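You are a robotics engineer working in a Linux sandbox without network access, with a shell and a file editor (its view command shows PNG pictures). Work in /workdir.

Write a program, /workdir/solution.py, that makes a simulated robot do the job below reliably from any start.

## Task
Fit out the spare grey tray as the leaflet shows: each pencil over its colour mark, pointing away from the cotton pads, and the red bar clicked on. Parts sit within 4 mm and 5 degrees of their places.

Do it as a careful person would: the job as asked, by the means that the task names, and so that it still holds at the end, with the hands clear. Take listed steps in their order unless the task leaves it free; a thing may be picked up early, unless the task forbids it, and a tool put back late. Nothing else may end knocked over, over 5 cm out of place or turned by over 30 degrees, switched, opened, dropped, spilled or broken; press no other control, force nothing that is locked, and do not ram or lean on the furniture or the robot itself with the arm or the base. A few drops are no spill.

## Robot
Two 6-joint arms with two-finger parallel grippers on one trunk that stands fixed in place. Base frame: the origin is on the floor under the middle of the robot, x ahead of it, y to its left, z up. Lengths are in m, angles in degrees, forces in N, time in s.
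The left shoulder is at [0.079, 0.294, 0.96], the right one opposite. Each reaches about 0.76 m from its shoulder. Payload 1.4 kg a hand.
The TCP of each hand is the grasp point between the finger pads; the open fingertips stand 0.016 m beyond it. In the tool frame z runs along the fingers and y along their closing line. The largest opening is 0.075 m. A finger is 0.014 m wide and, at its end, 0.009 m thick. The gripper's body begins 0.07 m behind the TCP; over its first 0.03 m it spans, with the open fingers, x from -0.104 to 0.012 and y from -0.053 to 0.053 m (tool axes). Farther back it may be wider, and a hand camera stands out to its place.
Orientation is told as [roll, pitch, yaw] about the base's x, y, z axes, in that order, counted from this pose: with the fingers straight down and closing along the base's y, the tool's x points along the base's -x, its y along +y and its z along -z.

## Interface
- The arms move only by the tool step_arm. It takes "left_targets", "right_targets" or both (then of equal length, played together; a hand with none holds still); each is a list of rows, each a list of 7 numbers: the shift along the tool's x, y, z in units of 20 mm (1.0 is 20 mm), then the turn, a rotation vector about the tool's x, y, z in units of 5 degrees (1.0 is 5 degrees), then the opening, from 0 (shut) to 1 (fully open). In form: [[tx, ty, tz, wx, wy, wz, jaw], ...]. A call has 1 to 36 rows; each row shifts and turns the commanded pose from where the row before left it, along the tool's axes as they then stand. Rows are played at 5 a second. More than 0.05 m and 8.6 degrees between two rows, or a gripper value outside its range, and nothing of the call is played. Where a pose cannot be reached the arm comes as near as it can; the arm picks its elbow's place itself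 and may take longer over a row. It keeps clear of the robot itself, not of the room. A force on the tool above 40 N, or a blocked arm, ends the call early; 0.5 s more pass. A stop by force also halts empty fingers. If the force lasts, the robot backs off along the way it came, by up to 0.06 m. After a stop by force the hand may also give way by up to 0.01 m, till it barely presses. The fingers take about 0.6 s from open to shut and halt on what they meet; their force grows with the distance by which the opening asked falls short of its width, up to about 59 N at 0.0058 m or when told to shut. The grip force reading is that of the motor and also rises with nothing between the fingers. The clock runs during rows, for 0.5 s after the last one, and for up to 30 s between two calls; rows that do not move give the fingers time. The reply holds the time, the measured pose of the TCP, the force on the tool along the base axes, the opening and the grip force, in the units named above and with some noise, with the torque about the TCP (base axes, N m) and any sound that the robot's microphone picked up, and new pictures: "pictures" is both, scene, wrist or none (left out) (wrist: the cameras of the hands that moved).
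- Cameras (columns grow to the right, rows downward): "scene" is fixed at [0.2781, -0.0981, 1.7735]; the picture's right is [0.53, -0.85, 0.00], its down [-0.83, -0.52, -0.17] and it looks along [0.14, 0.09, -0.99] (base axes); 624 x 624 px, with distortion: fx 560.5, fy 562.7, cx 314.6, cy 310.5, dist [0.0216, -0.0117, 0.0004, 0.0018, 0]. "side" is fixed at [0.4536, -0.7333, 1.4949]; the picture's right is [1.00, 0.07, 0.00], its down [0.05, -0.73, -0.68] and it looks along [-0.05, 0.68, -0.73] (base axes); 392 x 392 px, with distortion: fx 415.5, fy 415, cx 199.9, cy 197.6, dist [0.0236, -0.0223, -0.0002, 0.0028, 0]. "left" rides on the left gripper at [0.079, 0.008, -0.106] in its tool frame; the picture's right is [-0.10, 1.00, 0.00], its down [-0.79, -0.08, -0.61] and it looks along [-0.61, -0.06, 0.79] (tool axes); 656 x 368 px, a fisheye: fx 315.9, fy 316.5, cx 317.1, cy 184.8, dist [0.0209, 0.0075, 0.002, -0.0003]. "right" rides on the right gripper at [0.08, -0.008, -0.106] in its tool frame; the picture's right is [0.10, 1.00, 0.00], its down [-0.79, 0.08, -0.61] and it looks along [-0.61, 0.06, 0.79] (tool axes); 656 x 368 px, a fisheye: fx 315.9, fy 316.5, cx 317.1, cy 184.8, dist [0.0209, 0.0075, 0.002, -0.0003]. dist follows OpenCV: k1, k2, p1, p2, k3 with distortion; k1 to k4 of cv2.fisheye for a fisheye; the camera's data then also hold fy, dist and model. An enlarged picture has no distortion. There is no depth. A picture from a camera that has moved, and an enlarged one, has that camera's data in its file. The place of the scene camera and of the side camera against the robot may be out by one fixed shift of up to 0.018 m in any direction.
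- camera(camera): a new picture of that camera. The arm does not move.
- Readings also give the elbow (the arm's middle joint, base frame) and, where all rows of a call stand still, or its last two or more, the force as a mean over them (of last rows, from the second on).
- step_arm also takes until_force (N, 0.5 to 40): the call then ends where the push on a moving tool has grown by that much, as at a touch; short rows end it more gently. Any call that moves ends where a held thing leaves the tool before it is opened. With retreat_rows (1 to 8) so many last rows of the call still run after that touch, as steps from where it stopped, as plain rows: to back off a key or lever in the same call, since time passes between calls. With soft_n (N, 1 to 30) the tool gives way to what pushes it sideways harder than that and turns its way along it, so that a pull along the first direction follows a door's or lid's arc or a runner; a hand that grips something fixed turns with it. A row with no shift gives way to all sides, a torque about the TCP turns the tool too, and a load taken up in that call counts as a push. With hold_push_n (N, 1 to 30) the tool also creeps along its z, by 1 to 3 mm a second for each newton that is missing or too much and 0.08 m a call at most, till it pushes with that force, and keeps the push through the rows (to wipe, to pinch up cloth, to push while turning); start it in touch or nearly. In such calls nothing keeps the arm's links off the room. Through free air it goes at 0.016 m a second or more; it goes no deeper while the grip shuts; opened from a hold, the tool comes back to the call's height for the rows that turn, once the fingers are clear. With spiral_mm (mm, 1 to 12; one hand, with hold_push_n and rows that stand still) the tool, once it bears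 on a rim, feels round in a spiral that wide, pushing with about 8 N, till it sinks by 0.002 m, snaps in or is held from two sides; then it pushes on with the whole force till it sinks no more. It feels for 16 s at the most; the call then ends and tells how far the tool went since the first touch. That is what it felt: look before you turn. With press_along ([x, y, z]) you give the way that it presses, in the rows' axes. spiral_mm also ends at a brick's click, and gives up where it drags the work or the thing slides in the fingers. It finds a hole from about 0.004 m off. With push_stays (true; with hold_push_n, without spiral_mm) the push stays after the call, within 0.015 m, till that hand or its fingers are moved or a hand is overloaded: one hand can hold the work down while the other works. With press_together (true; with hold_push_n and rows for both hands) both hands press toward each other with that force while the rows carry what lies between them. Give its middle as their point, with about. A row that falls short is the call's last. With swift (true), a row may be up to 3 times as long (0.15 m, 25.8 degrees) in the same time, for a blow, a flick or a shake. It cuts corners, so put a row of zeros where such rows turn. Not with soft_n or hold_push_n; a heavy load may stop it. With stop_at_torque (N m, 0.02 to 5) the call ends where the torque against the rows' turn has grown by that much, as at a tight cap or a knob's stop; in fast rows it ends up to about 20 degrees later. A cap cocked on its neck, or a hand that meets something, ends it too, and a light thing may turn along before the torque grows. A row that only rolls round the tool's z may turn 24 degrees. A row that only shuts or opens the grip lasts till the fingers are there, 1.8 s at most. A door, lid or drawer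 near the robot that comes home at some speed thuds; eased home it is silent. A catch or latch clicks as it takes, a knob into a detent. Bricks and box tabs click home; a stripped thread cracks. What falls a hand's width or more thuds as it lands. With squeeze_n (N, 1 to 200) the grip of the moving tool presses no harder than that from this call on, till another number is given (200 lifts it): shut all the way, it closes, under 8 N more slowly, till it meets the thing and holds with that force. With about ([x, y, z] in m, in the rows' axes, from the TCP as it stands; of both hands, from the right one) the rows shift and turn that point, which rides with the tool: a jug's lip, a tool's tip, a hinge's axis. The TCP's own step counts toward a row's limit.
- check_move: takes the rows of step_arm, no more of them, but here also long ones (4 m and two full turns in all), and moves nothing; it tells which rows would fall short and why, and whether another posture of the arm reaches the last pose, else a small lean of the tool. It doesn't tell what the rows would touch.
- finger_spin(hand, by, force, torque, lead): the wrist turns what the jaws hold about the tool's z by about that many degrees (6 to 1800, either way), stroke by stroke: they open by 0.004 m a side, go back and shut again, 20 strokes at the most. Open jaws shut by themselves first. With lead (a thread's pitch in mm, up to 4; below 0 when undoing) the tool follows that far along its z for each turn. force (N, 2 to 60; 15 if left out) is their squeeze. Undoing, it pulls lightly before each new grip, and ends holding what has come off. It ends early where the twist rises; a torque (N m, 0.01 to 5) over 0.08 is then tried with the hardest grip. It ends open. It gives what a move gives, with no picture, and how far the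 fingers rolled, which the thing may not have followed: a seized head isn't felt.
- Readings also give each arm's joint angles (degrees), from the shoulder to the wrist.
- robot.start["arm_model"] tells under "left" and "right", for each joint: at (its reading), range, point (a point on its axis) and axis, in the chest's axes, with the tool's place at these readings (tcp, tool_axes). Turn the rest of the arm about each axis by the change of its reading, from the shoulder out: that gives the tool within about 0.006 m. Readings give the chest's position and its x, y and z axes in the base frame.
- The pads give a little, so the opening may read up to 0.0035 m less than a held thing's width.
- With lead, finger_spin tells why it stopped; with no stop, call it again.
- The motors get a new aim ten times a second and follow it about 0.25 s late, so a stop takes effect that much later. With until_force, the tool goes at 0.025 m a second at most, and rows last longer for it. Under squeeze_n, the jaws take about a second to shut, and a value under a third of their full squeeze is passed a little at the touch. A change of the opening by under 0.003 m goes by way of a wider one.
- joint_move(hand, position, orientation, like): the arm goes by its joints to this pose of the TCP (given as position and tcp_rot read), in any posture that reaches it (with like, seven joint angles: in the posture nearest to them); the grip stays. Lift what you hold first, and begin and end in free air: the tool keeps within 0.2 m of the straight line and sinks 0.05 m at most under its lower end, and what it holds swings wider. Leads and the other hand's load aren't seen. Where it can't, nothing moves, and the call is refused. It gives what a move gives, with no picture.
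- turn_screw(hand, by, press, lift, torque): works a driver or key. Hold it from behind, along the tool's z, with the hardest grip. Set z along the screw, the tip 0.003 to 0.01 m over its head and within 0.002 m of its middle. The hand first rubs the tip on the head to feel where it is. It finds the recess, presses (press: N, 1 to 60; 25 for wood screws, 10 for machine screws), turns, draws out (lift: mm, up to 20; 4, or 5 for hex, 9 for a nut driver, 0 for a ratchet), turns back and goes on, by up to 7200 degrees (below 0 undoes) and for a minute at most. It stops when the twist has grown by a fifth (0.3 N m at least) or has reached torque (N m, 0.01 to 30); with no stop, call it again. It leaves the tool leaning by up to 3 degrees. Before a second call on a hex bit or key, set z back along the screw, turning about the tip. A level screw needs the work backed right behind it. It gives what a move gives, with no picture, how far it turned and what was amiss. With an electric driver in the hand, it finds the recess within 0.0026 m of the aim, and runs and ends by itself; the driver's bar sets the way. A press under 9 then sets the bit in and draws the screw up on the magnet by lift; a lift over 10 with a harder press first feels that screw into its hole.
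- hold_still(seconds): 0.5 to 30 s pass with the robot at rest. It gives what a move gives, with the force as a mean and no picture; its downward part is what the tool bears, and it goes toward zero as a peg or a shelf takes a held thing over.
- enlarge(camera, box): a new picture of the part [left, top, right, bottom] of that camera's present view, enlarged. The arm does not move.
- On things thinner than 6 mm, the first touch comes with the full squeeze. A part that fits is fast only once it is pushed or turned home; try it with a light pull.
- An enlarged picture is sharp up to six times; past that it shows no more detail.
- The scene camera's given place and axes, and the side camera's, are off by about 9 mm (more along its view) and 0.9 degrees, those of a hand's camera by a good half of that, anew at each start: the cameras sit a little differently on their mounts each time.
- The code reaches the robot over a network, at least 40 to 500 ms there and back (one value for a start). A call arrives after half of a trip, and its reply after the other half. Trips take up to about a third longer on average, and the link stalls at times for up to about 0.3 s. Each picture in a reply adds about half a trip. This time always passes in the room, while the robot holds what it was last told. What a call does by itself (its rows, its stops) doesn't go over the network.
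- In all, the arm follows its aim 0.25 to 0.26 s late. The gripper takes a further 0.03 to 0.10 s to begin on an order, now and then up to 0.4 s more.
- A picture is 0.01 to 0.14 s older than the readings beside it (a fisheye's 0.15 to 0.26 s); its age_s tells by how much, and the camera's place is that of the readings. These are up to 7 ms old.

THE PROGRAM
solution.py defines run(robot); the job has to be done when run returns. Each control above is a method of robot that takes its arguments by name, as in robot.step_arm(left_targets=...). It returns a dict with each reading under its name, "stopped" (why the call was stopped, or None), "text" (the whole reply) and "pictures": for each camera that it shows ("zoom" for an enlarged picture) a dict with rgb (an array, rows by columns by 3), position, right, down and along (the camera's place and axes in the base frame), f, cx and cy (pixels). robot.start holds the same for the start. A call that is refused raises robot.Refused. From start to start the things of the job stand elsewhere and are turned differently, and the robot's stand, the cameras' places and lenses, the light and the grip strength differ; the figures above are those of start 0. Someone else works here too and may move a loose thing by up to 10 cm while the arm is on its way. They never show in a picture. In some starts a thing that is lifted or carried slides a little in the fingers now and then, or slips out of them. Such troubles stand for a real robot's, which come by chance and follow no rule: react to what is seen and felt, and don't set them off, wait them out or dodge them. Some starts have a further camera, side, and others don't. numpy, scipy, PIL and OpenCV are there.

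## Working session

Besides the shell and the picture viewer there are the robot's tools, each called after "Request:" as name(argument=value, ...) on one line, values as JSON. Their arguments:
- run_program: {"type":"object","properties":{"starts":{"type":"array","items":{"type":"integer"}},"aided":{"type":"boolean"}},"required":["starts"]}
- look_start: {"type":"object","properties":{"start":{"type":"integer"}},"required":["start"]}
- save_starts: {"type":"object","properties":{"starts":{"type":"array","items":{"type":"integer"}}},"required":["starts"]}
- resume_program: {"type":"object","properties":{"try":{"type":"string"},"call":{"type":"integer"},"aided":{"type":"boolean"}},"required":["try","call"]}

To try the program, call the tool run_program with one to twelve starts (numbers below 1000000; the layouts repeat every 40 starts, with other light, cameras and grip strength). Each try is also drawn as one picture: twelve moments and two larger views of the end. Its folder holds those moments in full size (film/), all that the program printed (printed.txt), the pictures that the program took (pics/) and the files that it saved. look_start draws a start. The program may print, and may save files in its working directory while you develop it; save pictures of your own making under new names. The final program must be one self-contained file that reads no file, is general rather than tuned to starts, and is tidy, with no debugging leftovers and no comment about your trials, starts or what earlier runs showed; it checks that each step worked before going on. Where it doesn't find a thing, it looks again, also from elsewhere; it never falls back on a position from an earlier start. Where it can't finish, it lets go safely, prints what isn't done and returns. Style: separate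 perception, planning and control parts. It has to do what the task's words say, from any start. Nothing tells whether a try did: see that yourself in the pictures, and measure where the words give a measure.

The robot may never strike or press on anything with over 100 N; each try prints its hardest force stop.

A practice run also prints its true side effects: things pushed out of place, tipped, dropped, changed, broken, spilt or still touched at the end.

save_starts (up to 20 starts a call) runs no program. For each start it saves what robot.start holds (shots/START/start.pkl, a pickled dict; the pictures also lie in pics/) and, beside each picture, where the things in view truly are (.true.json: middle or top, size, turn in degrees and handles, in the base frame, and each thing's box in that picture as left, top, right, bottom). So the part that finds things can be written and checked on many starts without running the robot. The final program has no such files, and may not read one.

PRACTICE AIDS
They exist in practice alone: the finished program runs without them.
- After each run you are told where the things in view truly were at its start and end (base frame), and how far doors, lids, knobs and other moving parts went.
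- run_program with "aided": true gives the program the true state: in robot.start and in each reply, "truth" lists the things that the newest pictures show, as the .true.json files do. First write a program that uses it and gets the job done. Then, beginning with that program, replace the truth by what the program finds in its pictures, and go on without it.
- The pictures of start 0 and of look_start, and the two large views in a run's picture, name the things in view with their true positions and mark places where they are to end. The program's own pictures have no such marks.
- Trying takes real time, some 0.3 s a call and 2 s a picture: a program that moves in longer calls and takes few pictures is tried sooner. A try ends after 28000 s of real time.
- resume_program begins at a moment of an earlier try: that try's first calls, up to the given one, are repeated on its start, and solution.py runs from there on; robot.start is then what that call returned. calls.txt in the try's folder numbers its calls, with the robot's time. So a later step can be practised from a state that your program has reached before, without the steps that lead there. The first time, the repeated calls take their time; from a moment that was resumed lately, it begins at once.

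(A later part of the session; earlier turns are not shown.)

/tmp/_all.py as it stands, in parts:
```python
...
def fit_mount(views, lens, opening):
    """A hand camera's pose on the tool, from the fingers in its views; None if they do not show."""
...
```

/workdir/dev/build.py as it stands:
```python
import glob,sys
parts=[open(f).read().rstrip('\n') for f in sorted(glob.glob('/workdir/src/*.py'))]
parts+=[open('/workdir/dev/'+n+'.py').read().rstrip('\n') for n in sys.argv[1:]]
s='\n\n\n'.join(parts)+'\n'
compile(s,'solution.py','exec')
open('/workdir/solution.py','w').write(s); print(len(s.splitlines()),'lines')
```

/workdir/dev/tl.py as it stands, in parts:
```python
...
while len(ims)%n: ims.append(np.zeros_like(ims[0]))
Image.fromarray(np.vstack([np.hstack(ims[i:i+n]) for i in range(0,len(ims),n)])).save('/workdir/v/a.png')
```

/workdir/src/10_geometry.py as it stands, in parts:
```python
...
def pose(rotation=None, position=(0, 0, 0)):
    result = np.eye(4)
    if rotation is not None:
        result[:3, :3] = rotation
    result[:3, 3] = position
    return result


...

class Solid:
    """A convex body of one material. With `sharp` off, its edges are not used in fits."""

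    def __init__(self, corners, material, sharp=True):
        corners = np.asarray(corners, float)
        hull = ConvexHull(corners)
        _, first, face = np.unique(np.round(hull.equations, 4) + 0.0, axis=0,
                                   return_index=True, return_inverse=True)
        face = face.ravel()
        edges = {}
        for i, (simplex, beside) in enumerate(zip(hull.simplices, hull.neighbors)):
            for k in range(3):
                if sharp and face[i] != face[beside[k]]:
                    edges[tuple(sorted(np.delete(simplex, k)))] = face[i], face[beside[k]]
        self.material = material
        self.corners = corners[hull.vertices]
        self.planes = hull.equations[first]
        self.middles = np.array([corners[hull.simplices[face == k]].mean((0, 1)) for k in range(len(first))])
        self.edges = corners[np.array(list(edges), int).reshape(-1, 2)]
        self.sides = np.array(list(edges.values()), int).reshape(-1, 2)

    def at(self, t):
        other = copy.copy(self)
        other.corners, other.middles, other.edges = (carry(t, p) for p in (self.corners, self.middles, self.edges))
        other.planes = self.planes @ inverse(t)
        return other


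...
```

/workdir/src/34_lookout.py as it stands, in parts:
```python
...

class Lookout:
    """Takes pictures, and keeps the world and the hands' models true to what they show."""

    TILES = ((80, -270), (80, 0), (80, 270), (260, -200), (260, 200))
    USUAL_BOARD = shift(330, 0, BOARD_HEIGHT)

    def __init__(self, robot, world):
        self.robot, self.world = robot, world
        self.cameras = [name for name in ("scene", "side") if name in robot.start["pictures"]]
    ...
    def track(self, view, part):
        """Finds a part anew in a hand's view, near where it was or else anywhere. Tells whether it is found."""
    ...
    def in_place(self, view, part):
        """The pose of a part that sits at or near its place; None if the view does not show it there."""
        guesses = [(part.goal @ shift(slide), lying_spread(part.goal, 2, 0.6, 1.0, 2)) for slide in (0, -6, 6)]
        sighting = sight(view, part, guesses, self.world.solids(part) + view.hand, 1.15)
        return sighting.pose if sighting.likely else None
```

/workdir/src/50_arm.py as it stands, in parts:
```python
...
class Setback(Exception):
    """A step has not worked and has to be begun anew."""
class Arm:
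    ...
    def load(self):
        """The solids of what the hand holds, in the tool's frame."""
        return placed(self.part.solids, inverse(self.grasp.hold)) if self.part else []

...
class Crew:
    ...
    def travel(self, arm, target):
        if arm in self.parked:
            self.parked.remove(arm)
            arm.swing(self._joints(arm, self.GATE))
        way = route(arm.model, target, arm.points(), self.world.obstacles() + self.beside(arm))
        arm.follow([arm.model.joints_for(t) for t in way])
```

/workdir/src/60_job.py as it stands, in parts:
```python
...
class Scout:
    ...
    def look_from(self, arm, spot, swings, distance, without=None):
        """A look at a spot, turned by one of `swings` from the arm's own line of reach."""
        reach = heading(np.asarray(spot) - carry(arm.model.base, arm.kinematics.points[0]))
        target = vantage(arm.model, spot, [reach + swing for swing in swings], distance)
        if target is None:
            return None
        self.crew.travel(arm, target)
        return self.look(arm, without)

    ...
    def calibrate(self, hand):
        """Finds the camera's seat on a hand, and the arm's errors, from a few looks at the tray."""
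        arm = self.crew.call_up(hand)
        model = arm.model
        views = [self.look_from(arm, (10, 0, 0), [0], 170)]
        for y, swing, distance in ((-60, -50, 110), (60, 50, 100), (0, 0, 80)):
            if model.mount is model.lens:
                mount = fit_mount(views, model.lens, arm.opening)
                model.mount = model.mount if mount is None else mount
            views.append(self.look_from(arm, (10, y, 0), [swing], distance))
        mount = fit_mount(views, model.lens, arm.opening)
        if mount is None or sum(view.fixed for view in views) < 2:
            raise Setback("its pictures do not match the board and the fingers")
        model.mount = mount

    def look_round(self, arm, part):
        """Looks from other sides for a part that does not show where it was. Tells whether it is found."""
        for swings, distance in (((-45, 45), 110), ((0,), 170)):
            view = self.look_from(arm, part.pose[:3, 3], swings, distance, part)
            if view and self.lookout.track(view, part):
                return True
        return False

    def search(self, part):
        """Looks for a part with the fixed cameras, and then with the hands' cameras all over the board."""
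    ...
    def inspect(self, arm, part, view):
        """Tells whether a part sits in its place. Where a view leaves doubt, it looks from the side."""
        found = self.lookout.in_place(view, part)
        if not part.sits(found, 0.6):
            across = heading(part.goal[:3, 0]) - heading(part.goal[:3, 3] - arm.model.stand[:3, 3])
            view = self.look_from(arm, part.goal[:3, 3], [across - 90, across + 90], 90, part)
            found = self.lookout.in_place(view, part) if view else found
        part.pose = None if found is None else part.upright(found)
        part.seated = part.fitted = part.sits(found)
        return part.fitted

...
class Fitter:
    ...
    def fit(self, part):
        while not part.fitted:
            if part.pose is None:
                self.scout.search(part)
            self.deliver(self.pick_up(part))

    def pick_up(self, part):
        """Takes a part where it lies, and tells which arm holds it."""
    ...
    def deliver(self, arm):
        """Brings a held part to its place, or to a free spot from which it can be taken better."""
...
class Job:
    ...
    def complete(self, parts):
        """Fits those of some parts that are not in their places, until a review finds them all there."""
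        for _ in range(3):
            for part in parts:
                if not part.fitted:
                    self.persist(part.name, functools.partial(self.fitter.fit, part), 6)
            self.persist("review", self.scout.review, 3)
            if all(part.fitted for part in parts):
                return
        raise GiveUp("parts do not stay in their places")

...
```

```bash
def true_off(part,P):
    if STATE['origin'] is None: return ''
    c=[np.array(t['centre'])*1000-STATE['origin']-P[:3,3] for t in STATE['truth'] or [] if NAMES[part.material] in t['name'] and 'centre' in t]
    return 'TRUE-est '+f1(min(c,key=np.linalg.norm)) if c else ''
def overlay(view,fits,name):
    im=np.clip((view.rgb/255.)**.75*255,0,255).astype(np.uint8); im=cv2.resize(im,None,fx=1.5,fy=1.5,interpolation=cv2.INTER_CUBIC)
    for f,P,c in fits:
        k=0
        for o in getattr(f,'outlines',[]):
            m=f.matched[k:k+len(o.points)];k+=len(o.points)
            for p,ok in zip(view.project(carry(P,o.points)),m):
                q=((p+.5)*1.5-.5)*16; cv2.circle(im,(int(q[0]),int(q[1])),16,c if ok else (255,0,255),-1,cv2.LINE_AA,4)
    cv2.putText(im,name,(5,18),0,.6,(255,255,255),1); cv2.imwrite('o%03d.jpg'%STATE['n'],im[...,::-1],[1,85])
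def wrapm(cls,name,after=None,before=None):
    f=getattr(cls,name); static=isinstance(cls.__dict__[name],staticmethod)
    def g(*a,**k):
        b=before(*a,**k) if before else None
        r=f(*a,**k)
        if after: after(r,b,*a,**k)
        return r
    setattr(cls,name,staticmethod(g) if static else g)
def err(a,b): return np.r_[(a-b)[:3,3],np.degrees(vector_of(a@inverse(b)))]
def gdesc(g):
    h=g.hold; tip=carry(h,(0,0,16)); return '%s tip%s z%s w%.1f'%(g.hand[0],f1(tip),f1(h[:3,2]*10),g.width)
_sight=sight
def sight(view,part,guesses,*a,**k):
    s=_sight(view,part,guesses,*a,**k); STATE.setdefault('sights',[]).append((s,guesses[0][0])); return s
_Fix=CameraFix
class CameraFix(_Fix):
    def __init__(s,*a,**k): _Fix.__init__(s,*a,**k); STATE.setdefault('fixes',[]).append(s)
def snap(L,v,tag,part,**more):
    w=L.world
    SIGHTS.append(dict(tag=tag,n=v.n,pose=v.pose,tool=v.tool,opening=v.opening,hand=v.side,part=w.parts.index(part),tray=w.tray_pose,parts=[(p.pose,p.seated,p.fitted) for p in w.parts],**more)); STATE['sights']=[]
def b_look(L,arm,*a): STATE['fixes']=[]; return arm.pose
def a_look(v,b,L,arm,*a,**k):
    fix=v.fix=max(STATE['fixes'],key=lambda f:f.share); v.n=STATE['n']; v.tool=arm.pose; v.opening=arm.opening; v.side=arm.hand
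    pr(' look',arm.hand[0],'%.2f'%fix.share,fix.count,'' if v.fixed else 'UNFIXED',f1(carry(inverse(fix.fit.pose),arm.pose[:3,3])-arm.pose[:3,3]),'open %.1f'%arm.opening)
    overlay(v,[(fix.fit,np.eye(4),(0,255,255))],'look')
def a_sight(tag,getpart):
    def f(r,b,L,v,*a,**k):
        part=getpart(*a); ok=r is not None and r is not False
        if not STATE['sights']: return pr(' ',tag,part.name,'nothing FAILED')
        s,g=STATE['sights'][-1] if ok else STATE['sights'][0]
        pr(' ',tag,part.name,'sh %.2f n %d g %.2f'%(s.share,s.count,s.mean_gain),'d',f1(step_of(inverse(g)@s.pose)),'' if ok else 'FAILED','WIDE' if len(STATE['sights'])>1 else '',true_off(part,s.pose))
        overlay(v,[(v.fix.fit,np.eye(4),(0,255,255)),(s.fit,s.fit.pose,(0,255,0))],tag+' '+part.name)
    return f
wrapm(Lookout,'look',a_look,b_look)
wrapm(Lookout,'track',a_sight('track',lambda p:p),lambda L,v,p:snap(L,v,'track',p))
wrapm(Lookout,'in_hand',a_sight('in_hand',lambda A:A.part),lambda L,v,A:snap(L,v,'in_hand',A.part,hold=A.grasp.hold))
wrapm(Lookout,'offered',a_sight('offered',lambda A,w:A.part),lambda L,v,A,w:snap(L,v,'offered',A.part,hold=A.grasp.hold,where=w,gopen=A.opening))
wrapm(Lookout,'in_place',a_sight('in_place',lambda p:p),lambda L,v,p:snap(L,v,'in_place',p))
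wrapm(Lookout,'track_tray',lambda r,b,L,*a:pr('  tray',f1(step_of(L.world.tray_pose)[[0,1,5]])) if np.abs(L.world.tray_pose-b).max()>.5 else 0,lambda L,*a:L.world.tray_pose)
wrapm(Lookout,'locate',lambda r,b,L,s,parts:[pr('  located',p.name,None if p.pose is None else f1(step_of(p.pose)),p.seated) for p in parts if not p.seated or len(parts)<5])
wrapm(Lookout,'survey',lambda r,b,L,c:pr('survey',c,r is not None and f1(step_of(L.board))))
wrapm(Planner,'plan',lambda r,b,*a:pr('  plan',*(('%.1f'%r.cost,gdesc(r.grasp),'open %.0f'%r.opening,'roll %.0f'%step_of(inverse(a[0].part.pose)@r.tool@inverse(r.grasp.hold))[3]) if r else [None])))
wrapm(Arm,'creep',lambda r,b,A,*t:pr('   creep',f1(err(A.pose,t[-1])),'F',f1(A.reply[A.hand+'_wrist_force'])))
wrapm(Arm,'press',lambda r,b,A,f:pr('   press',f,f1(err(A.pose,b)),f1(step_of(A.part_pose)),repr(A.heard)),lambda A,f:A.pose)
wrapm(Arm,'set_jaw',lambda r,b,A,o,**k:o<75 and pr('   jaw %.1f -> %.1f'%(o,A.opening),A.reply[A.hand+'_grip_force']))
wrapm(Fitter,'fit',None,lambda J,p:pr('=====',p.name,'r%.0f'%(time.time()-T0)))
wrapm(Fitter,'lower',None,lambda A,t:pr('  lower',f1(step_of(inverse(A.part.goal)@t))))
wrapm(Fitter,'hand_over',None,lambda J,A,m:pr('  HANDOVER',f1(step_of(m.place)),gdesc(m.grasp)))
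wrapm(Fitter,'free_hands',None,lambda J:pr('  free_hands'))
wrapm(Scout,'review',None,lambda J:pr('===== review'))
wrapm(Scout,'calibrate',lambda r,b,J,h:pr('mount',f1(step_of(inverse(J.crew.models[h].lens)@J.crew.models[h].mount)),'off',f1(J.crew.models[h].state[2])))
_print=print
_run=run
def run(robot):
    globals()['print']=lambda *a,**k:_print(*a,**k) if k else pr('PRINT',*a)
    try: _run(Spy(robot))
    except Exception: pr('CRASH',traceback.format_exc())
    pr('END r%.0f'%(time.time()-T0)); pickle.dump(REC,open('rec.pkl','wb')); pickle.dump(SIGHTS,open('sights.pkl','wb'))
EOF
sed -i '/view.fix = fix/d' src/34_lookout.py; python dev/build.py dbg; python -m pyflakes solution.py 2>&1 | head; cat dev/t24.py dev/plib.py | head -50
```

```text
2318 lines
python3.13: No module named pyflakes
exec(open('/workdir/dev/plib.py').read())
for s in map(int,sys.argv[1:]):
    W,M,O=setup(s)
    print('start',s,O[:2])
    for p in W.parts:
        txt=''
        for leg in range(3):
            t0=time.time(); P=Planner(W,M,p); k=P.plan()
            if k is None: txt+=' NO PLAN'; break
            o=P.onward(k.grasp); roll=step_of(inverse(p.pose)@k.tool@inverse(k.grasp.hold))[3]
            txt+=' | %.1f %s roll%+d open%d'%(k.cost,desc(W,p,k.grasp),roll,k.opening-k.grasp.width)
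            if isinstance(o,Handover):
                txt+=' HANDOVER %s at %s'%(desc(W,p,o.grasp),step_of(o.place).round()); o=P.onward(o.grasp)
            txt+=(' -> %s'%(step_of(inverse(p.goal)@o.place)[:4].round() if p.kind=='pencil' else (o.place-p.goal)[2,3].round(1)) if o.final else ' STOP %s'%step_of(o.place)[[0,1,5]].round())+' %.1fs'%(time.time()-t0)
            if o.final: break
            p.pose=o.place
        p.pose=p.goal
        print('  %-18s'%p.name,txt,flush=True)
exec(open('/workdir/dev/lib.py').read())
def desc(W,p,g):
    h=g.hold; tip=carry(h,(0,0,16)); sg=1 if h[0,0]>0 else -1
    return '%s off%+d lean%+d'%(g.hand[0],tip[0]*sg,-np.degrees(np.arcsin(h[0,2]))*sg)
def setup(s):
    d,T=start(s); O=np.r_[tray_xy(T),748]; W=World(); M={}
    for h in('left','right'):
        K=Kinematics(d,h); M[h]=HandModel(K,shift(79,8,-106),K.solve(tool_reading(d,h))); M[h].begin(shift(*O))
    rests=[t for t in T if tname(t)=='rest']
    for p in W.parts:
        if p.kind=='pencil': p.pose=shift(RACK_X[RACK.index(p.material)],RACK_Y,RACK_Z)@turn(Z_AXIS,90 if p.material in('turquoise','orange') else -90); continue
        t=rests.pop() if p.material=='rest' else [t for t in T if tname(t)==p.material][0]
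        p.pose=W.resting(p,tpose(t,O)@turn(X_AXIS,90 if t['tilt']>60 else 0))
    return W,M,O
```

```bash
cd /workdir && python - <<'EOF'
p='/workdir/src/60_job.py'; s=open(p).read()
s=s.replace("""        while not part.fitted:
            if part.pose is None:
                self.scout.search(part)
            self.deliver(self.pick_up(part))
""","""        for _ in range(3):
            if part.pose is None:
                self.scout.search(part)
            self.deliver(self.pick_up(part))
            if part.fitted:
                return
        raise Setback("it has only been moved about")
""")
old=s[s.index("        model = arm.model\n        views = [self.look_from"):s.index("        mount = fit_mount(views, model.lens, arm.opening)\n        if mount is None or")]
new='''        model, views = arm.model, []
        for y, swing, distance in ((0, 0, 150), (-60, -50, 110), (60, 50, 100), (0, 0, 80)):
            views.append(self.look_from(arm, (10, y, 0), [swing], distance))
            if model.mount is model.lens:
                mount = fit_mount(views, model.lens, arm.opening)
                model.mount = model.mount if mount is None else mount
'''
s=s.replace(old,new)
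s=s.replace("""        if target is None:
            return None
        self.crew.travel(arm, target)
""","""        if target is not None:
            self.crew.travel(arm, target)
""")
s=s.replace("""            view = self.look_from(arm, part.pose[:3, 3], swings, distance, part)
            if view and self.lookout.track(view, part):""","""            if self.lookout.track(self.look_from(arm, part.pose[:3, 3], swings, distance, part), part):""")
s=s.replace("if view and self.lookout.track(view, part):","if self.lookout.track(view, part):")
s=s.replace("found = self.lookout.in_place(view, part) if view else found","found = self.lookout.in_place(view, part)")
s=s.replace("turned by one of `swings` from the arm's own line of reach.","turned by one of `swings` from the arm's line of reach, as far as it can.")
open(p,'w').write(s)
p='/workdir/src/34_lookout.py'; s=open(p).read()
i=s.index("class Lookout"); lev=s[:i]; open(p,'w').write(s[i:])
p='/workdir/src/10_geometry.py'; s=open(p).read()
s=s.replace("class Solid:",lev+"class Solid:"); open(p,'w').write(s)
EOF
python dev/build.py dbg; timeout 200 python dev/t24.py 2 | cut -c1-200
```

```text
2318 lines
start 2 [256. -95.]
  divider             | 4.3 l off-31 lean+0 roll-12 open17 -> 0.0 1.0s
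  first pencil rest   | 3.7 r off-31 lean+0 roll+0 open16 -> 0.0 1.1s
  second pencil rest  | 20.8 l off+46 lean+36 roll+0 open16 HANDOVER r off+0 lean-20 at [ 94.  95.  95.  37. -21. -57.] -> 0.0 12.7s
  pink pencil         | 3.2 l off+31 lean+0 roll+0 open16 -> [ 0.  0. 15. 14.] 3.9s
  purple pencil       | 1.9 l off+31 lean+0 roll+0 open16 -> [ 0.  0.  8. 14.] 2.5s
  blue pencil         | 1.8 l off+31 lean+0 roll+0 open16 -> [ 0.  0.  8. 14.] 2.0s
  turquoise pencil    | 3.1 l off+31 lean+0 roll+21 open16 -> [ 0.  0.  8. 14.] 2.2s
  green pencil        | 2.3 l off+31 lean+0 roll+0 open16 -> [ 0.  0. 11.  0.] 2.7s
  yellow pencil       | 3.6 l off+31 lean+0 roll-21 open16 -> [ 0.  0. 11.  0.] 4.1s
  orange pencil       | 3.8 l off+31 lean+10 roll+0 open16 -> [  0.   0.  15. -14.] 2.4s
  red pencil          | 4.1 l off+31 lean+10 roll+0 open16 -> [  0.   0.  15. -26.] 2.6s
  cotton pads         | 0.0 r off+0 lean+0 roll+0 open16 -> 0.0 0.7s
  green eraser        | 3.8 r off+0 lean-29 roll+0 open16 -> 5.0 2.2s
  pink eraser         | 3.8 r off+0 lean-29 roll+0 open16 -> 5.0 1.9s
  red bar             | 2.0 r off+15 lean-20 roll-12 open17 -> 0.0 1.2s
```

Request:
run_program(starts=[0,1,2,3,5,6], aided=true)

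```text
start 0: the program ran to its end; ended at 841 s after 381 calls; force stops 0; side effects: none; picture: runs/019_start0/film.png
truly, at the start (base frame, m): tray divider middle [0.531, 0.025, 0.761], turned -90.0 degrees; pencil rest middle [0.559, -0.342, 0.757], turned -174.0 degrees; pencil rest middle [0.585, -0.123, 0.757], turned -85.0 degrees; carmine studio pencil middle [0.422, 0.18, 0.767], turned -90.0 degrees; tangerine studio pencil middle [0.536, 0.18, 0.767], turned 90.0 degrees; lemon studio pencil middle [0.308, 0.18, 0.767], turned -90.0 degrees; leaf studio pencil middle [0.498, 0.18, 0.767], turned -90.0 degrees; turquoise studio pencil middle [0.384, 0.18, 0.767], turned 90.0 degrees; cobalt studio pencil middle [0.574, 0.18, 0.767], turned -90.0 degrees; plum studio pencil middle [0.346, 0.18, 0.767], turned -90.0 degrees; blush studio pencil middle [0.46, 0.18, 0.767], turned -90.0 degrees; banded cotton pad bundle middle [0.299, -0.408, 0.76], turned 48.0 degrees; pink block eraser middle [0.576, -0.173, 0.755], turned -52.0 degrees; green block eraser middle [0.452, -0.388, 0.755], turned -61.0 degrees; clip bar middle [0.603, -0.073, 0.757], turned 96.0 degrees; pencil project board middle [0.441, -0.06, 0.754], turned -90.0 degrees
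truly, at the end (base frame, m): tray divider middle [0.356, -0.055, 0.765], turned -90.0 degrees; pencil rest middle [0.356, -0.2, 0.761], turned 90.0 degrees; pencil rest middle [0.356, -0.1, 0.761], turned -90.0 degrees; carmine studio pencil middle [0.302, -0.151, 0.768], turned -90.0 degrees; tangerine studio pencil middle [0.318, -0.152, 0.768], turned -90.0 degrees; lemon studio pencil middle [0.333, -0.15, 0.768], turned -90.0 degrees; leaf studio pencil middle [0.349, -0.152, 0.768], turned -90.0 degrees; turquoise studio pencil middle [0.364, -0.151, 0.768], turned -90.0 degrees; cobalt studio pencil middle [0.38, -0.151, 0.768], turned -90.0 degrees; plum studio pencil middle [0.395, -0.151, 0.768], turned -90.0 degrees; blush studio pencil middle [0.411, -0.152, 0.768], turned -90.0 degrees; banded cotton pad bundle middle [0.385, 0.002, 0.764], turned 90.0 degrees; pink block eraser middle [0.32, 0.027, 0.759], turned -90.0 degrees; green block eraser middle [0.322, -0.019, 0.759], turned -91.0 degrees; clip bar middle [0.357, -0.149, 0.782], turned 90.0 degrees

start 1: the program ran to its end; ended at 662 s after 317 calls; force stops 0; side effects: none; picture: runs/019_start1/film.png
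truly, at the start (base frame, m): tray divider middle [0.581, 0.075, 0.761], turned -90.0 degrees; pencil rest middle [0.582, 0.042, 0.757], turned 99.0 degrees; pencil rest middle [0.605, -0.027, 0.757], turned 76.0 degrees; carmine studio pencil middle [0.472, 0.23, 0.767], turned -90.0 degrees; tangerine studio pencil middle [0.586, 0.23, 0.767], turned 90.0 degrees; lemon studio pencil middle [0.358, 0.23, 0.767], turned -90.0 degrees; leaf studio pencil middle [0.548, 0.23, 0.767], turned -90.0 degrees; turquoise studio pencil middle [0.434, 0.23, 0.767], turned 90.0 degrees; cobalt studio pencil middle [0.624, 0.23, 0.767], turned -90.0 degrees; plum studio pencil middle [0.396, 0.23, 0.767], turned -90.0 degrees; blush studio pencil middle [0.51, 0.23, 0.767], turned -90.0 degrees; banded cotton pad bundle middle [0.393, -0.393, 0.752], turned 160.0 degrees; pink block eraser middle [0.482, -0.319, 0.755], turned -71.0 degrees; green block eraser middle [0.496, -0.394, 0.747], turned 8.0 degrees; clip bar middle [0.657, -0.197, 0.757], turned 45.0 degrees; pencil project board middle [0.491, -0.01, 0.754], turned -90.0 degrees
truly, at the end (base frame, m): tray divider middle [0.432, -0.01, 0.781], turned -87.0 degrees; pencil rest middle [0.582, 0.042, 0.757], turned 99.0 degrees; pencil rest middle [0.605, -0.027, 0.757], turned 76.0 degrees; carmine studio pencil middle [0.472, 0.23, 0.767], turned -90.0 degrees; tangerine studio pencil middle [0.586, 0.23, 0.767], turned 90.0 degrees; lemon studio pencil middle [0.358, 0.23, 0.767], turned -90.0 degrees; leaf studio pencil middle [0.548, 0.23, 0.767], turned -90.0 degrees; turquoise studio pencil middle [0.434, 0.23, 0.767], turned 90.0 degrees; cobalt studio pencil middle [0.624, 0.23, 0.767], turned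 -90.0 degrees; plum studio pencil middle [0.396, 0.23, 0.767], turned -90.0 degrees; blush studio pencil middle [0.51, 0.23, 0.767], turned -90.0 degrees; banded cotton pad bundle middle [0.393, -0.393, 0.752], turned 160.0 degrees; pink block eraser middle [0.482, -0.319, 0.755], turned -71.0 degrees; green block eraser middle [0.496, -0.394, 0.747], turned 8.0 degrees; clip bar middle [0.657, -0.197, 0.757], turned 45.0 degrees

start 2: the program ran to its end; ended at 596 s after 227 calls; force stops 0; side effects: none; picture: runs/019_start2/film.png
truly, at the start (base frame, m): tray divider middle [0.431, 0.025, 0.761], turned -90.0 degrees; pencil rest middle [0.53, -0.014, 0.743], turned 167.0 degrees; pencil rest middle [0.496, -0.258, 0.757], turned 63.0 degrees; carmine studio pencil middle [0.322, 0.18, 0.767], turned -90.0 degrees; tangerine studio pencil middle [0.436, 0.18, 0.767], turned 90.0 degrees; lemon studio pencil middle [0.208, 0.18, 0.767], turned -90.0 degrees; leaf studio pencil middle [0.398, 0.18, 0.767], turned -90.0 degrees; turquoise studio pencil middle [0.284, 0.18, 0.767], turned 90.0 degrees; cobalt studio pencil middle [0.474, 0.18, 0.767], turned -90.0 degrees; plum studio pencil middle [0.246, 0.18, 0.767], turned -90.0 degrees; blush studio pencil middle [0.36, 0.18, 0.767], turned -90.0 degrees; banded cotton pad bundle middle [0.438, -0.375, 0.76], turned 9.0 degrees; pink block eraser middle [0.275, -0.448, 0.747], turned -162.0 degrees; green block eraser middle [0.29, -0.29, 0.755], turned -133.0 degrees; clip bar middle [0.425, -0.131, 0.759], turned 82.0 degrees; spare grey tray middle [0.256, -0.095, 0.763], turned -90.0 degrees
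truly, at the end (base frame, m): tray divider middle [0.256, -0.055, 0.765], turned -90.0 degrees; pencil rest middle [0.255, -0.2, 0.761], turned 90.0 degrees; pencil rest middle [0.255, -0.099, 0.761], turned 90.0 degrees; carmine studio pencil middle [0.323, 0.18, 0.767], turned -90.0 degrees; tangerine studio pencil middle [0.437, 0.18, 0.767], turned 90.0 degrees; lemon studio pencil middle [0.209, 0.18, 0.767], turned -90.0 degrees; leaf studio pencil middle [0.399, 0.18, 0.767], turned -90.0 degrees; turquoise studio pencil middle [0.285, 0.18, 0.767], turned 90.0 degrees; cobalt studio pencil middle [0.475, 0.18, 0.767], turned -90.0 degrees; plum studio pencil middle [0.247, 0.18, 0.767], turned -90.0 degrees; blush studio pencil middle [0.309, -0.147, 0.768], turned -90.0 degrees; banded cotton pad bundle middle [0.438, -0.375, 0.76], turned 9.0 degrees; pink block eraser middle [0.275, -0.448, 0.747], turned -162.0 degrees; green block eraser middle [0.29, -0.29, 0.755], turned -133.0 degrees; clip bar middle [0.425, -0.131, 0.759], turned 82.0 degrees

start 3: the program ran to its end; ended at 562 s after 216 calls; force stops 0; side effects: none; picture: runs/019_start3/film.png
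truly, at the start (base frame, m): tray divider middle [0.481, 0.175, 0.761], turned -90.0 degrees; pencil rest middle [0.582, 0.109, 0.755], turned -117.0 degrees; pencil rest middle [0.481, 0.045, 0.757], turned -90.0 degrees; carmine studio pencil middle [0.372, 0.33, 0.767], turned -90.0 degrees; tangerine studio pencil middle [0.486, 0.33, 0.767], turned 90.0 degrees; lemon studio pencil middle [0.258, 0.33, 0.767], turned -90.0 degrees; leaf studio pencil middle [0.448, 0.33, 0.767], turned -90.0 degrees; turquoise studio pencil middle [0.334, 0.33, 0.767], turned 90.0 degrees; cobalt studio pencil middle [0.524, 0.33, 0.767], turned -90.0 degrees; plum studio pencil middle [0.296, 0.33, 0.767], turned -90.0 degrees; blush studio pencil middle [0.41, 0.33, 0.767], turned -90.0 degrees; banded cotton pad bundle middle [0.476, -0.129, 0.76], turned -127.0 degrees; pink block eraser middle [0.317, -0.268, 0.752], turned 50.0 degrees; green block eraser middle [0.44, -0.304, 0.747], turned 20.0 degrees; clip bar middle [0.557, -0.02, 0.757], turned -99.0 degrees; spare grey tray middle [0.306, 0.055, 0.763], turned -90.0 degrees
truly, at the end (base frame, m): tray divider middle [0.324, -0.17, 0.761], turned -120.0 degrees; pencil rest middle [0.582, 0.109, 0.755], turned -117.0 degrees; pencil rest middle [0.481, 0.045, 0.757], turned -90.0 degrees; carmine studio pencil middle [0.372, 0.33, 0.767], turned -90.0 degrees; tangerine studio pencil middle [0.486, 0.33, 0.767], turned 90.0 degrees; lemon studio pencil middle [0.258, 0.33, 0.767], turned -90.0 degrees; leaf studio pencil middle [0.448, 0.33, 0.767], turned -90.0 degrees; turquoise studio pencil middle [0.334, 0.33, 0.767], turned 90.0 degrees; cobalt studio pencil middle [0.524, 0.33, 0.767], turned -90.0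 degrees; plum studio pencil middle [0.296, 0.33, 0.767], turned -90.0 degrees; blush studio pencil middle [0.41, 0.33, 0.767], turned -90.0 degrees; banded cotton pad bundle middle [0.476, -0.129, 0.76], turned -127.0 degrees; pink block eraser middle [0.317, -0.268, 0.752], turned 50.0 degrees; green block eraser middle [0.44, -0.304, 0.747], turned 20.0 degrees; clip bar middle [0.558, -0.02, 0.757], turned -99.0 degrees

start 5: the program ran to its end; ended at 565 s after 200 calls; force stops 0; side effects: none; picture: runs/019_start5/film.png
truly, at the start (base frame, m): tray divider middle [0.531, 0.025, 0.761], turned -90.0 degrees; pencil rest middle [0.663, 0.092, 0.743], turned 43.0 degrees; pencil rest middle [0.537, -0.136, 0.757], turned 95.0 degrees; carmine studio pencil middle [0.422, 0.18, 0.767], turned -90.0 degrees; tangerine studio pencil middle [0.536, 0.18, 0.767], turned 90.0 degrees; lemon studio pencil middle [0.308, 0.18, 0.767], turned -90.0 degrees; leaf studio pencil middle [0.498, 0.18, 0.767], turned -90.0 degrees; turquoise studio pencil middle [0.384, 0.18, 0.767], turned 90.0 degrees; cobalt studio pencil middle [0.574, 0.18, 0.767], turned -90.0 degrees; plum studio pencil middle [0.346, 0.18, 0.767], turned -90.0 degrees; blush studio pencil middle [0.46, 0.18, 0.767], turned -90.0 degrees; banded cotton pad bundle middle [0.301, -0.355, 0.76], turned 51.0 degrees; pink block eraser middle [0.465, -0.316, 0.755], turned -158.0 degrees; green block eraser middle [0.451, -0.408, 0.753], turned -98.0 degrees; clip bar middle [0.591, -0.21, 0.757], turned -59.0 degrees; spare grey tray middle [0.356, -0.095, 0.763], turned -90.0 degrees
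truly, at the end (base frame, m): tray divider middle [0.356, -0.057, 0.765], turned -90.0 degrees; pencil rest middle [0.683, 0.1, 0.743], turned 32.0 degrees; pencil rest middle [0.356, -0.101, 0.761], turned 90.0 degrees; carmine studio pencil middle [0.422, 0.18, 0.767], turned -90.0 degrees; tangerine studio pencil middle [0.536, 0.18, 0.767], turned 90.0 degrees; lemon studio pencil middle [0.308, 0.18, 0.767], turned -90.0 degrees; leaf studio pencil middle [0.498, 0.179, 0.767], turned -90.0 degrees; turquoise studio pencil middle [0.384, 0.18, 0.767], turned 90.0 degrees; cobalt studio pencil middle [0.574, 0.179, 0.767], turned -90.0 degrees; plum studio pencil middle [0.346, 0.18, 0.767], turned -90.0 degrees; blush studio pencil middle [0.46, 0.18, 0.767], turned -90.0 degrees; banded cotton pad bundle middle [0.301, -0.355, 0.76], turned 51.0 degrees; pink block eraser middle [0.465, -0.316, 0.755], turned -158.0 degrees; green block eraser middle [0.451, -0.409, 0.753], turned -97.0 degrees; clip bar middle [0.591, -0.211, 0.757], turned -59.0 degrees

start 6: the program ran to its end; ended at 849 s after 393 calls; force stops 0; side effects: none; picture: runs/019_start6/film.png
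truly, at the start (base frame, m): tray divider middle [0.481, 0.025, 0.761], turned -90.0 degrees; pencil rest middle [0.586, 0.179, 0.754], turned 146.0 degrees; pencil rest middle [0.459, -0.155, 0.757], turned -90.0 degrees; carmine studio pencil middle [0.372, 0.18, 0.767], turned -90.0 degrees; tangerine studio pencil middle [0.486, 0.18, 0.767], turned 90.0 degrees; lemon studio pencil middle [0.258, 0.18, 0.767], turned -90.0 degrees; leaf studio pencil middle [0.448, 0.18, 0.767], turned -90.0 degrees; turquoise studio pencil middle [0.334, 0.18, 0.767], turned 90.0 degrees; cobalt studio pencil middle [0.524, 0.18, 0.767], turned -90.0 degrees; plum studio pencil middle [0.296, 0.18, 0.767], turned -90.0 degrees; blush studio pencil middle [0.41, 0.18, 0.767], turned -90.0 degrees; banded cotton pad bundle middle [0.504, -0.232, 0.76], turned -12.0 degrees; pink block eraser middle [0.474, -0.373, 0.755], turned 13.0 degrees; green block eraser middle [0.387, -0.306, 0.755], turned 41.0 degrees; clip bar middle [0.21, -0.403, 0.756], turned -10.0 degrees; spare grey tray middle [0.306, -0.095, 0.763], turned -90.0 degrees
truly, at the end (base frame, m): tray divider middle [0.308, -0.056, 0.765], turned -90.0 degrees; pencil rest middle [0.308, -0.099, 0.761], turned -90.0 degrees; pencil rest middle [0.308, -0.199, 0.761], turned -90.0 degrees; carmine studio pencil middle [0.254, -0.15, 0.768], turned -90.0 degrees; tangerine studio pencil middle [0.269, -0.149, 0.768], turned -90.0 degrees; lemon studio pencil middle [0.285, -0.151, 0.768], turned -90.0 degrees; leaf studio pencil middle [0.3, -0.15, 0.768], turned -90.0 degrees; turquoise studio pencil middle [0.316, -0.151, 0.768], turned -90.0 degrees; cobalt studio pencil middle [0.331, -0.15, 0.768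], turned -90.0 degrees; plum studio pencil middle [0.347, -0.15, 0.768], turned -90.0 degrees; blush studio pencil middle [0.362, -0.152, 0.768], turned -90.0 degrees; banded cotton pad bundle middle [0.336, 0.001, 0.764], turned 90.0 degrees; pink block eraser middle [0.273, 0.026, 0.759], turned 90.0 degrees; green block eraser middle [0.272, -0.018, 0.759], turned 90.0 degrees; clip bar middle [0.304, -0.148, 0.785], turned -90.0 degrees
```

```bash
cd /workdir; for s in 0 1 2 3 5 6; do echo "--- $s"; grep 'PRINT\|CRASH\|STOP\|END\|HANDOVER' runs/019_start$s/out.txt | cut -c1-130; done; sed -n '/===== red bar/,/review/p' runs/019_start0/out.txt | cut -c1-700 | tail -16
```

```text
--- 0
[87 209] PRINT first pencil rest: it does not show in the hand
[381 841] PRINT The tray is fitted out.
[381 841] END r1074
--- 1
[73 187] PRINT divider: it does not go down its slots
[126 292] PRINT divider: it does not go down its slots
[176 378] PRINT divider: it does not go down its slots
[223 464] PRINT divider: it does not go down its slots
[269 554] PRINT divider: it does not show in the hand
[304 634] PRINT divider: it does not show in the hand
[304 634] PRINT Given up at: divider
[317 662] PRINT Not done: divider, first pencil rest, second pencil rest, pink pencil, purple pencil, blue pencil, turquoise penci
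[317 662] END r982
--- 2
[92 266]   HANDOVER (157.2 7.7 92.9 17.2 14.5 79.1) r tip(0.0 0.0 -2.3) z(3.4 -0.0 -9.4) w6.0
[94 274] PRINT second pencil rest: it does not show in the hand
[109 351]   HANDOVER (97.2 7.9 95.0 44.1 7.8 19.0) r tip(31.0 -0.0 -3.7) z(0.0 0.0 -10.0) w6.0
[146 430] PRINT second pencil rest: it does not go down its slots
[201 543] PRINT pink pencil: it does not sit in its place
[201 543] PRINT pink pencil: no hand can take it where it lies
[209 558] PRINT pink pencil: no hand can take it where it lies
[215 558] PRINT pink pencil: no hand can take it where it lies
[221 558] PRINT pink pencil: no hand can take it where it lies
[227 558] PRINT pink pencil: no hand can take it where it lies
[227 558] PRINT Given up at: pink pencil
[227 558] PRINT Not done: pink pencil, purple pencil, blue pencil, turquoise pencil, green pencil, yellow pencil, orange pencil, r
[227 558] END r898
--- 3
[54 150] PRINT divider: it does not show in the hand
[77 207] PRINT divider: it cannot be brought to its place as it is held
[126 339] PRINT divider: it cannot be brought to its place as it is held
[137 364] PRINT divider: the right arm was stopped: out of reach
[175 458] PRINT divider: it cannot be brought to its place as it is held
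[200 525] PRINT divider: it cannot be brought to its place as it is held
[200 525] PRINT Given up at: divider
[211 550] PRINT withdrawing: the right arm was stopped: out of reach
[216 562] PRINT Not done: divider, first pencil rest, second pencil rest, pink pencil, purple pencil, blue pencil, turquoise penci
[216 562] END r774
--- 5
[78 235] PRINT first pencil rest: it does not show in the hand
[137 389] PRINT second pencil rest: the fingers have not shut on it
[148 420] PRINT second pencil rest: the fingers have not shut on it
[159 451] PRINT second pencil rest: the fingers have not shut on it
[170 482] PRINT second pencil rest: the fingers have not shut on it
[182 515] PRINT second pencil rest: the fingers have not shut on it
[193 548] STOPPED stopped in row 3 (left hand): the held thing left the tool; the commanded pose is now the measured one
[194 549] PRINT second pencil rest: the left arm was stopped: stopped in row 3 (left hand): the held thing left the tool; the comm
[194 549] PRINT Given up at: second pencil rest
[200 565] PRINT Not done: second pencil rest, pink pencil, purple pencil, blue pencil, turquoise pencil, green pencil, yellow penc
[200 565] END r727
--- 6
[326 711] PRINT red bar: the fingers have not shut on it
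[354 762] PRINT red bar: it does not sit in its place
[360 781] PRINT red bar: the fingers have not shut on it
[370 801] PRINT red bar: the fingers have not shut on it
[379 820] PRINT red bar: the fingers have not shut on it
[388 838] PRINT red bar: the fingers have not shut on it
[388 838] PRINT Given up at: red bar
[393 849] PRINT Not done: red bar
[393 849] END r1048
[360 798]    jaw 0.0 -> 6.8 29.4
[361 799]    creep (-0.4 -0.2 -1.1 -0.0 0.0 -0.0) F (0.5 0.8 -1.7)
[364 805]  look r 0.81 1140  (0.8 0.7 -0.8) open 6.7
[364 805]   in_hand red bar sh 0.95 n 38 g 0.77 d (0.2 -0.3 0.1 -0.2 -0.1 -0.5)   TRUE-est (0.2 -1.9 0.4)
[364 805]   lower (0.0 0.0 2.0 0.0 0.0 0.0)
[366 809]    creep (-0.8 -0.0 -0.3 0.0 -0.1 -0.1) F (0.3 -0.9 1.6)
[367 812] EXTRA [('heard', 'snap')]
[367 812] TEXT time_s: 811.5 | left_position: [0.0593, 0.5544, 1.0099] | left_tcp_rot: [-0.2, 0.0, 89.9] | left_wrist_force: [0.3, 0.4, -0.7] | left_mean force: [-0.15, 0.13, 0.12] | left_wrist_torque: [0.04, -0.01, 0.0] | left_opening: 0.075 | left_grip_force: 0.0 | left_joint angles: [-90.3, 6.0, 0.0, 91.5, 82.5, 89.8, -0.3] | left_elbow: [0.0605, 0.3489, 1.2225] | right_position: [0.3342, -0.1583, 0.7907] | right_tcp_rot: [1.0, -24.4, -2.2] | right_wrist_force: [-5.4, -2.3, 18.5] | right_mean force: [-5.49, -1.65, 17.0] | right_wrist_torque: [-0.04, 0.08, -0.07] | right_opening: 0.0067 | right_grip_force: 28.8 | right_joint angles: [29.7, 14.4, 0.0, 137.2, 6.8, 101.8, 29.4] | right_elbow:
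[368 812]    press 18 (1.2 0.5 -1.3 0.2 -0.4 0.0) (0.2 -52.6 33.7 0.2 -0.5 -0.2) ''
[369 815] TEXT time_s: 814.9 | left_position: [0.0593, 0.5544, 1.0099] | left_tcp_rot: [-0.2, 0.0, 89.9] | left_wrist_force: [-0.4, 0.4, -0.2] | left_mean force: [0.11, 0.21, -0.07] | left_wrist_torque: [0.03, 0.0, 0.01] | left_opening: 0.075 | left_grip_force: 0.1 | left_joint angles: [-90.3, 6.0, 0.0, 91.5, 82.5, 89.8, -0.4] | left_elbow: [0.0605, 0.3489, 1.2225] | right_position: [0.3344, -0.1583, 0.7892] | right_tcp_rot: [0.4, -25.0, -1.9] | right_wrist_force: [-11.0, -2.9, 27.8] | right_mean force: [-8.89, -3.16, 23.4] | right_wrist_torque: [-0.01, -0.08, -0.09] | right_opening: 0.0067 | right_grip_force: 28.9 | right_joint angles: [30.1, 14.6, 0.0, 137.4, 6.1, 102.6, 29.5] | right_elbo
[370 816]    press 28 (0.5 -1.4 -0.7 -0.5 -0.7 -0.2) (0.9 -54.3 33.3 -0.3 -1.2 -0.3) ''
[371 817]    jaw 15.0 -> 14.8 0.0
[372 818]    creep (2.9 1.7 2.3 0.2 -0.4 0.0) F (-1.0 0.2 -1.7)
[375 822]  look r 0.82 1097  (-0.9 -0.9 -0.2) open 75.0
[375 822]   in_place red bar sh 1.00 n 49 g 0.84 d (0.1 0.3 0.0 -0.0 -0.2 -0.1)   TRUE-est (1.3 -1.0 0.9)
[375 822] ===== review
```

```bash
cd /workdir && for s in 1 3; do echo "--- $s"; grep mount runs/019_start$s/out.txt;  sed -n '/===== divider/,/PRINT/p' runs/019_start$s/out.txt | grep -v ' look ' | cut -c1-130 | head -24; done
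```

```text
--- 1
[19 58] mount (-0.4 -4.1 -0.0 -0.7 0.1 -0.4) off (-1.1 0.1 -0.2 -0.1 -0.4 3.1)
[30 89] mount (2.7 5.9 -10.6 -0.4 0.2 -0.1) off (0.2 0.0 -0.4 -0.8 0.4 -0.3)
[30 89] ===== divider r152
[30 89]   plan 2.1 l tip(-15.5 0.0 2.4) z(3.4 0.0 -9.4) w3.0 open 21 roll -12
[35 107]   track divider sh 0.82 n 62 g 0.08 d (-0.2 0.5 -0.0 -0.0 -0.0 -0.2)   TRUE-est (0.3 -0.3 0.1)
[35 107]   plan 1.9 l tip(-15.5 0.0 2.4) z(3.4 0.0 -9.4) w3.0 open 21 roll -12
[36 110]    jaw 20.7 -> 20.7 0.0
[38 113]    creep (0.7 1.0 1.8 0.0 -0.3 0.0) F (-0.2 0.8 1.4)
[39 114]    creep (-0.1 0.3 1.3 -0.2 -0.1 0.1) F (-0.8 0.1 0.0)
[40 116]    jaw 0.0 -> 2.2 27.9
[41 118]    creep (0.4 0.3 -5.1 0.1 0.1 -0.0) F (-0.6 0.5 -1.0)
[44 123]   in_hand divider sh 0.80 n 33 g 0.55 d (-0.6 0.0 -0.4 -0.0 -0.6 -0.1)   TRUE-est (0.6 -0.2 -0.7)
[46 126]   in_hand divider sh 0.83 n 35 g 0.54 d (0.1 0.0 -0.0 0.1 -0.2 0.1)   TRUE-est (0.9 -1.0 0.4)
[47 129]    creep (0.1 0.1 0.8 -0.0 -0.0 -0.0) F (-0.4 0.4 0.6)
[48 132]    creep (-0.4 0.3 0.3 -0.0 0.2 -0.2) F (-1.6 2.7 1.2)
[49 133]    creep (-0.3 0.1 2.5 -0.0 0.0 -0.1) F (-0.4 1.2 1.9)
[50 134]   in_hand divider sh 0.84 n 16 g 0.36 d (2.6 -0.1 3.6 0.1 -17.8 1.0)  WIDE TRUE-est (-1.7 -0.3 -3.4)
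[52 142]   in_hand divider sh 0.81 n 35 g 0.63 d (-2.5 -0.1 -7.9 0.4 18.1 -1.0)  WIDE TRUE-est (-1.8 0.0 4.1)
[54 149]   in_hand divider sh 0.86 n 37 g 0.56 d (0.3 -0.1 0.2 -0.1 0.3 -0.1)   TRUE-est (-2.5 -0.6 3.6)
[55 152]    creep (0.2 -0.2 0.4 0.0 0.1 -0.1) F (-0.5 -0.1 0.1)
[56 155]    creep (-0.0 -0.0 -1.2 0.2 0.2 0.0) F (-2.0 1.4 0.4)
[57 156]    creep (0.5 0.5 -0.8 0.1 0.0 0.1) F (-0.6 0.6 1.4)
[58 157]   in_hand divider sh 1.00 n 14 g 0.47 d (1.0 -0.1 -2.7 0.0 0.1 0.2)  WIDE TRUE-est (-4.0 -0.2 7.1)
[58 157]   tray (-0.3 -0.3 0.1)
[60 164]   in_hand divider sh 0.84 n 36 g 0.63 d (0.5 -0.1 0.3 0.1 0.3 -0.2)   TRUE-est (-4.4 -0.8 6.4)
[62 168]   in_hand divider sh 0.88 n 38 g 0.54 d (-0.1 0.0 0.0 -0.1 0.2 0.0)   TRUE-est (-4.8 -0.7 6.3)
--- 3
[19 62] mount (3.1 -2.5 -0.3 -0.7 0.1 -0.2) off (0.3 -0.3 0.1 0.0 -0.5 -0.1)
[30 94] mount (-1.8 -2.0 8.1 -0.8 0.0 -0.4) off (0.1 0.1 -0.3 2.3 0.3 0.1)
[30 94] ===== divider r156
[30 94]   plan 0.7 l tip(-15.5 0.0 1.7) z(-1.7 0.0 -9.8) w3.0 open 19 roll 0
[35 113]   track divider sh 0.78 n 65 g 0.33 d (0.4 0.4 -0.0 0.0 -0.0 -0.0)   TRUE-est (-0.1 -0.0 0.0)
[35 113]   plan 0.8 l tip(-15.5 0.0 1.7) z(-1.7 0.0 -9.8) w3.0 open 19 roll 0
[36 116]    jaw 19.0 -> 18.7 0.2
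[38 119]    creep (-4.2 0.9 -3.0 0.4 1.1 -0.1) F (-2.6 0.8 0.3)
[39 120]    creep (-0.0 -0.4 -0.6 0.0 0.2 -0.1) F (-0.5 0.0 -1.7)
[40 122]    jaw 0.0 -> 1.8 25.9
[41 124]    creep (1.1 -0.3 -0.2 -0.0 -0.1 -0.0) F (4.4 -1.1 -2.5)
[44 129]   in_hand divider sh 0.90 n 27 g 0.66 d (1.4 -0.3 2.0 -2.2 -18.0 1.3)  WIDE TRUE-est (-0.9 0.1 -0.6)
[46 137]   in_hand divider sh 0.79 n 23 g 0.63 d (0.3 -0.1 -0.1 -0.4 -0.1 -0.1)   TRUE-est (-1.7 -0.0 -0.6)
[48 140]   in_hand divider sh 1.00 n 14 g 0.66 d (6.0 0.0 0.0 -0.0 0.0 -0.0)   TRUE-est (-8.1 0.4 -1.9)
[49 142]    creep (-1.0 0.4 -1.7 0.3 0.3 0.0) F (3.9 -2.4 -1.2)
[50 143]    creep (-1.0 0.5 -1.8 0.2 0.3 -0.1) F (0.2 0.6 -0.2)
[51 145]    creep (-1.5 1.0 -0.9 0.4 0.6 -0.1) F (-0.7 2.1 1.2)
[52 147]    creep (-0.5 -0.1 6.7 0.2 0.3 0.0) F (-2.6 0.9 5.0)
[54 150]   in_hand divider sh 0.89 n 8 g 0.60 d (6.0 0.0 -0.0 -0.0 -0.0 -0.0) FAILED WIDE TRUE-est (-13.5 0.1 -0.0)
[54 150] PRINT divider: it does not show in the hand
[65 172] ===== divider r254
[65 172]   plan 0.4 l tip(-15.5 0.0 1.7) z(-1.7 0.0 -9.8) w3.0 open 19 roll 0
[67 176]   track divider sh 1.00 n 74 g 0.57 d (-9.7 0.9 -6.9 -0.6 -1.1 -0.6)   TRUE-est (-0.1 0.2 0.1)
[67 176]   plan 0.4 l tip(-15.5 0.0 1.7) z(-1.7 0.0 -9.8) w3.0 open 19 roll -0
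[68 182]    jaw 19.0 -> 19.7 0.1
[70 186]    creep (-0.1 0.1 0.6 -0.0 -0.0 -0.1) F (0.1 0.3 -0.4)
```

```bash
cd /workdir && cat > dev/ov.py <<'EOF'
import sys,cv2,numpy as np
# ov.py cols scale run:n[:x0,y0,x1,y1] ...
n=int(sys.argv[1]); sc=float(sys.argv[2]); ims=[]
for a in sys.argv[3:]:
    p=a.split(':'); im=cv2.imread('/workdir/runs/%s/o%03d.jpg'%(p[0].replace('s','_start'),int(p[1])))
    if len(p)>2: x0,y0,x1,y1=map(int,p[2].split(',')); im=im[y0:y1,x0:x1]
    im=cv2.resize(im,None,fx=sc,fy=sc,interpolation=cv2.INTER_AREA if sc<1 else cv2.INTER_CUBIC); cv2.putText(im,':'.join(p[:2]),(3,im.shape[0]-5),0,.5,(0,255,255),1); ims.append(im)
h=max(i.shape[0] for i in ims);w=max(i.shape[1] for i in ims)
ims=[np.pad(i,((0,h-i.shape[0]),(0,w-i.shape[1]),(0,0))) for i in ims]
while len(ims)%n: ims.append(np.zeros_like(ims[0]))
cv2.imwrite('/workdir/v/a.png',np.vstack([np.hstack(ims[i:i+n]) for i in range(0,len(ims),n)]))
EOF
C=330,0,630,340; python dev/ov.py 4 1 019s3:44:$C 019s3:46:$C 019s3:48:$C 019s3:54:$C 019s1:44:$C 019s1:50:$C 019s0:87:$C 019s5:78:$C
python - <<'EOF'
import pickle
for run,ns in (('019_start3',(44,46,48,54)),):
    R=pickle.load(open(f'/workdir/runs/{run}/rec.pkl','rb'))
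    for n in ns:
        t=R[n][2]['truth']; t=t['things'] if isinstance(t,dict) else t
        print([ {k:x[k] for k in ('centre','yaw','tilt','foot_top_z')} for x in t if 'divider' in x['name']])
EOF
```

```text
[{'centre': [0.305, 0.094, 0.802], 'yaw': -90.0, 'tilt': 0, 'foot_top_z': [0.789, 0.815]}]
[{'centre': [0.302, 0.093, 0.8], 'yaw': -92.0, 'tilt': 18, 'foot_top_z': [0.767, 0.833]}]
[{'centre': [0.303, 0.095, 0.804], 'yaw': -91.0, 'tilt': 11, 'foot_top_z': [0.779, 0.83]}]
[{'centre': [0.297, 0.094, 0.799], 'yaw': -92.0, 'tilt': 18, 'foot_top_z': [0.767, 0.831]}]
```

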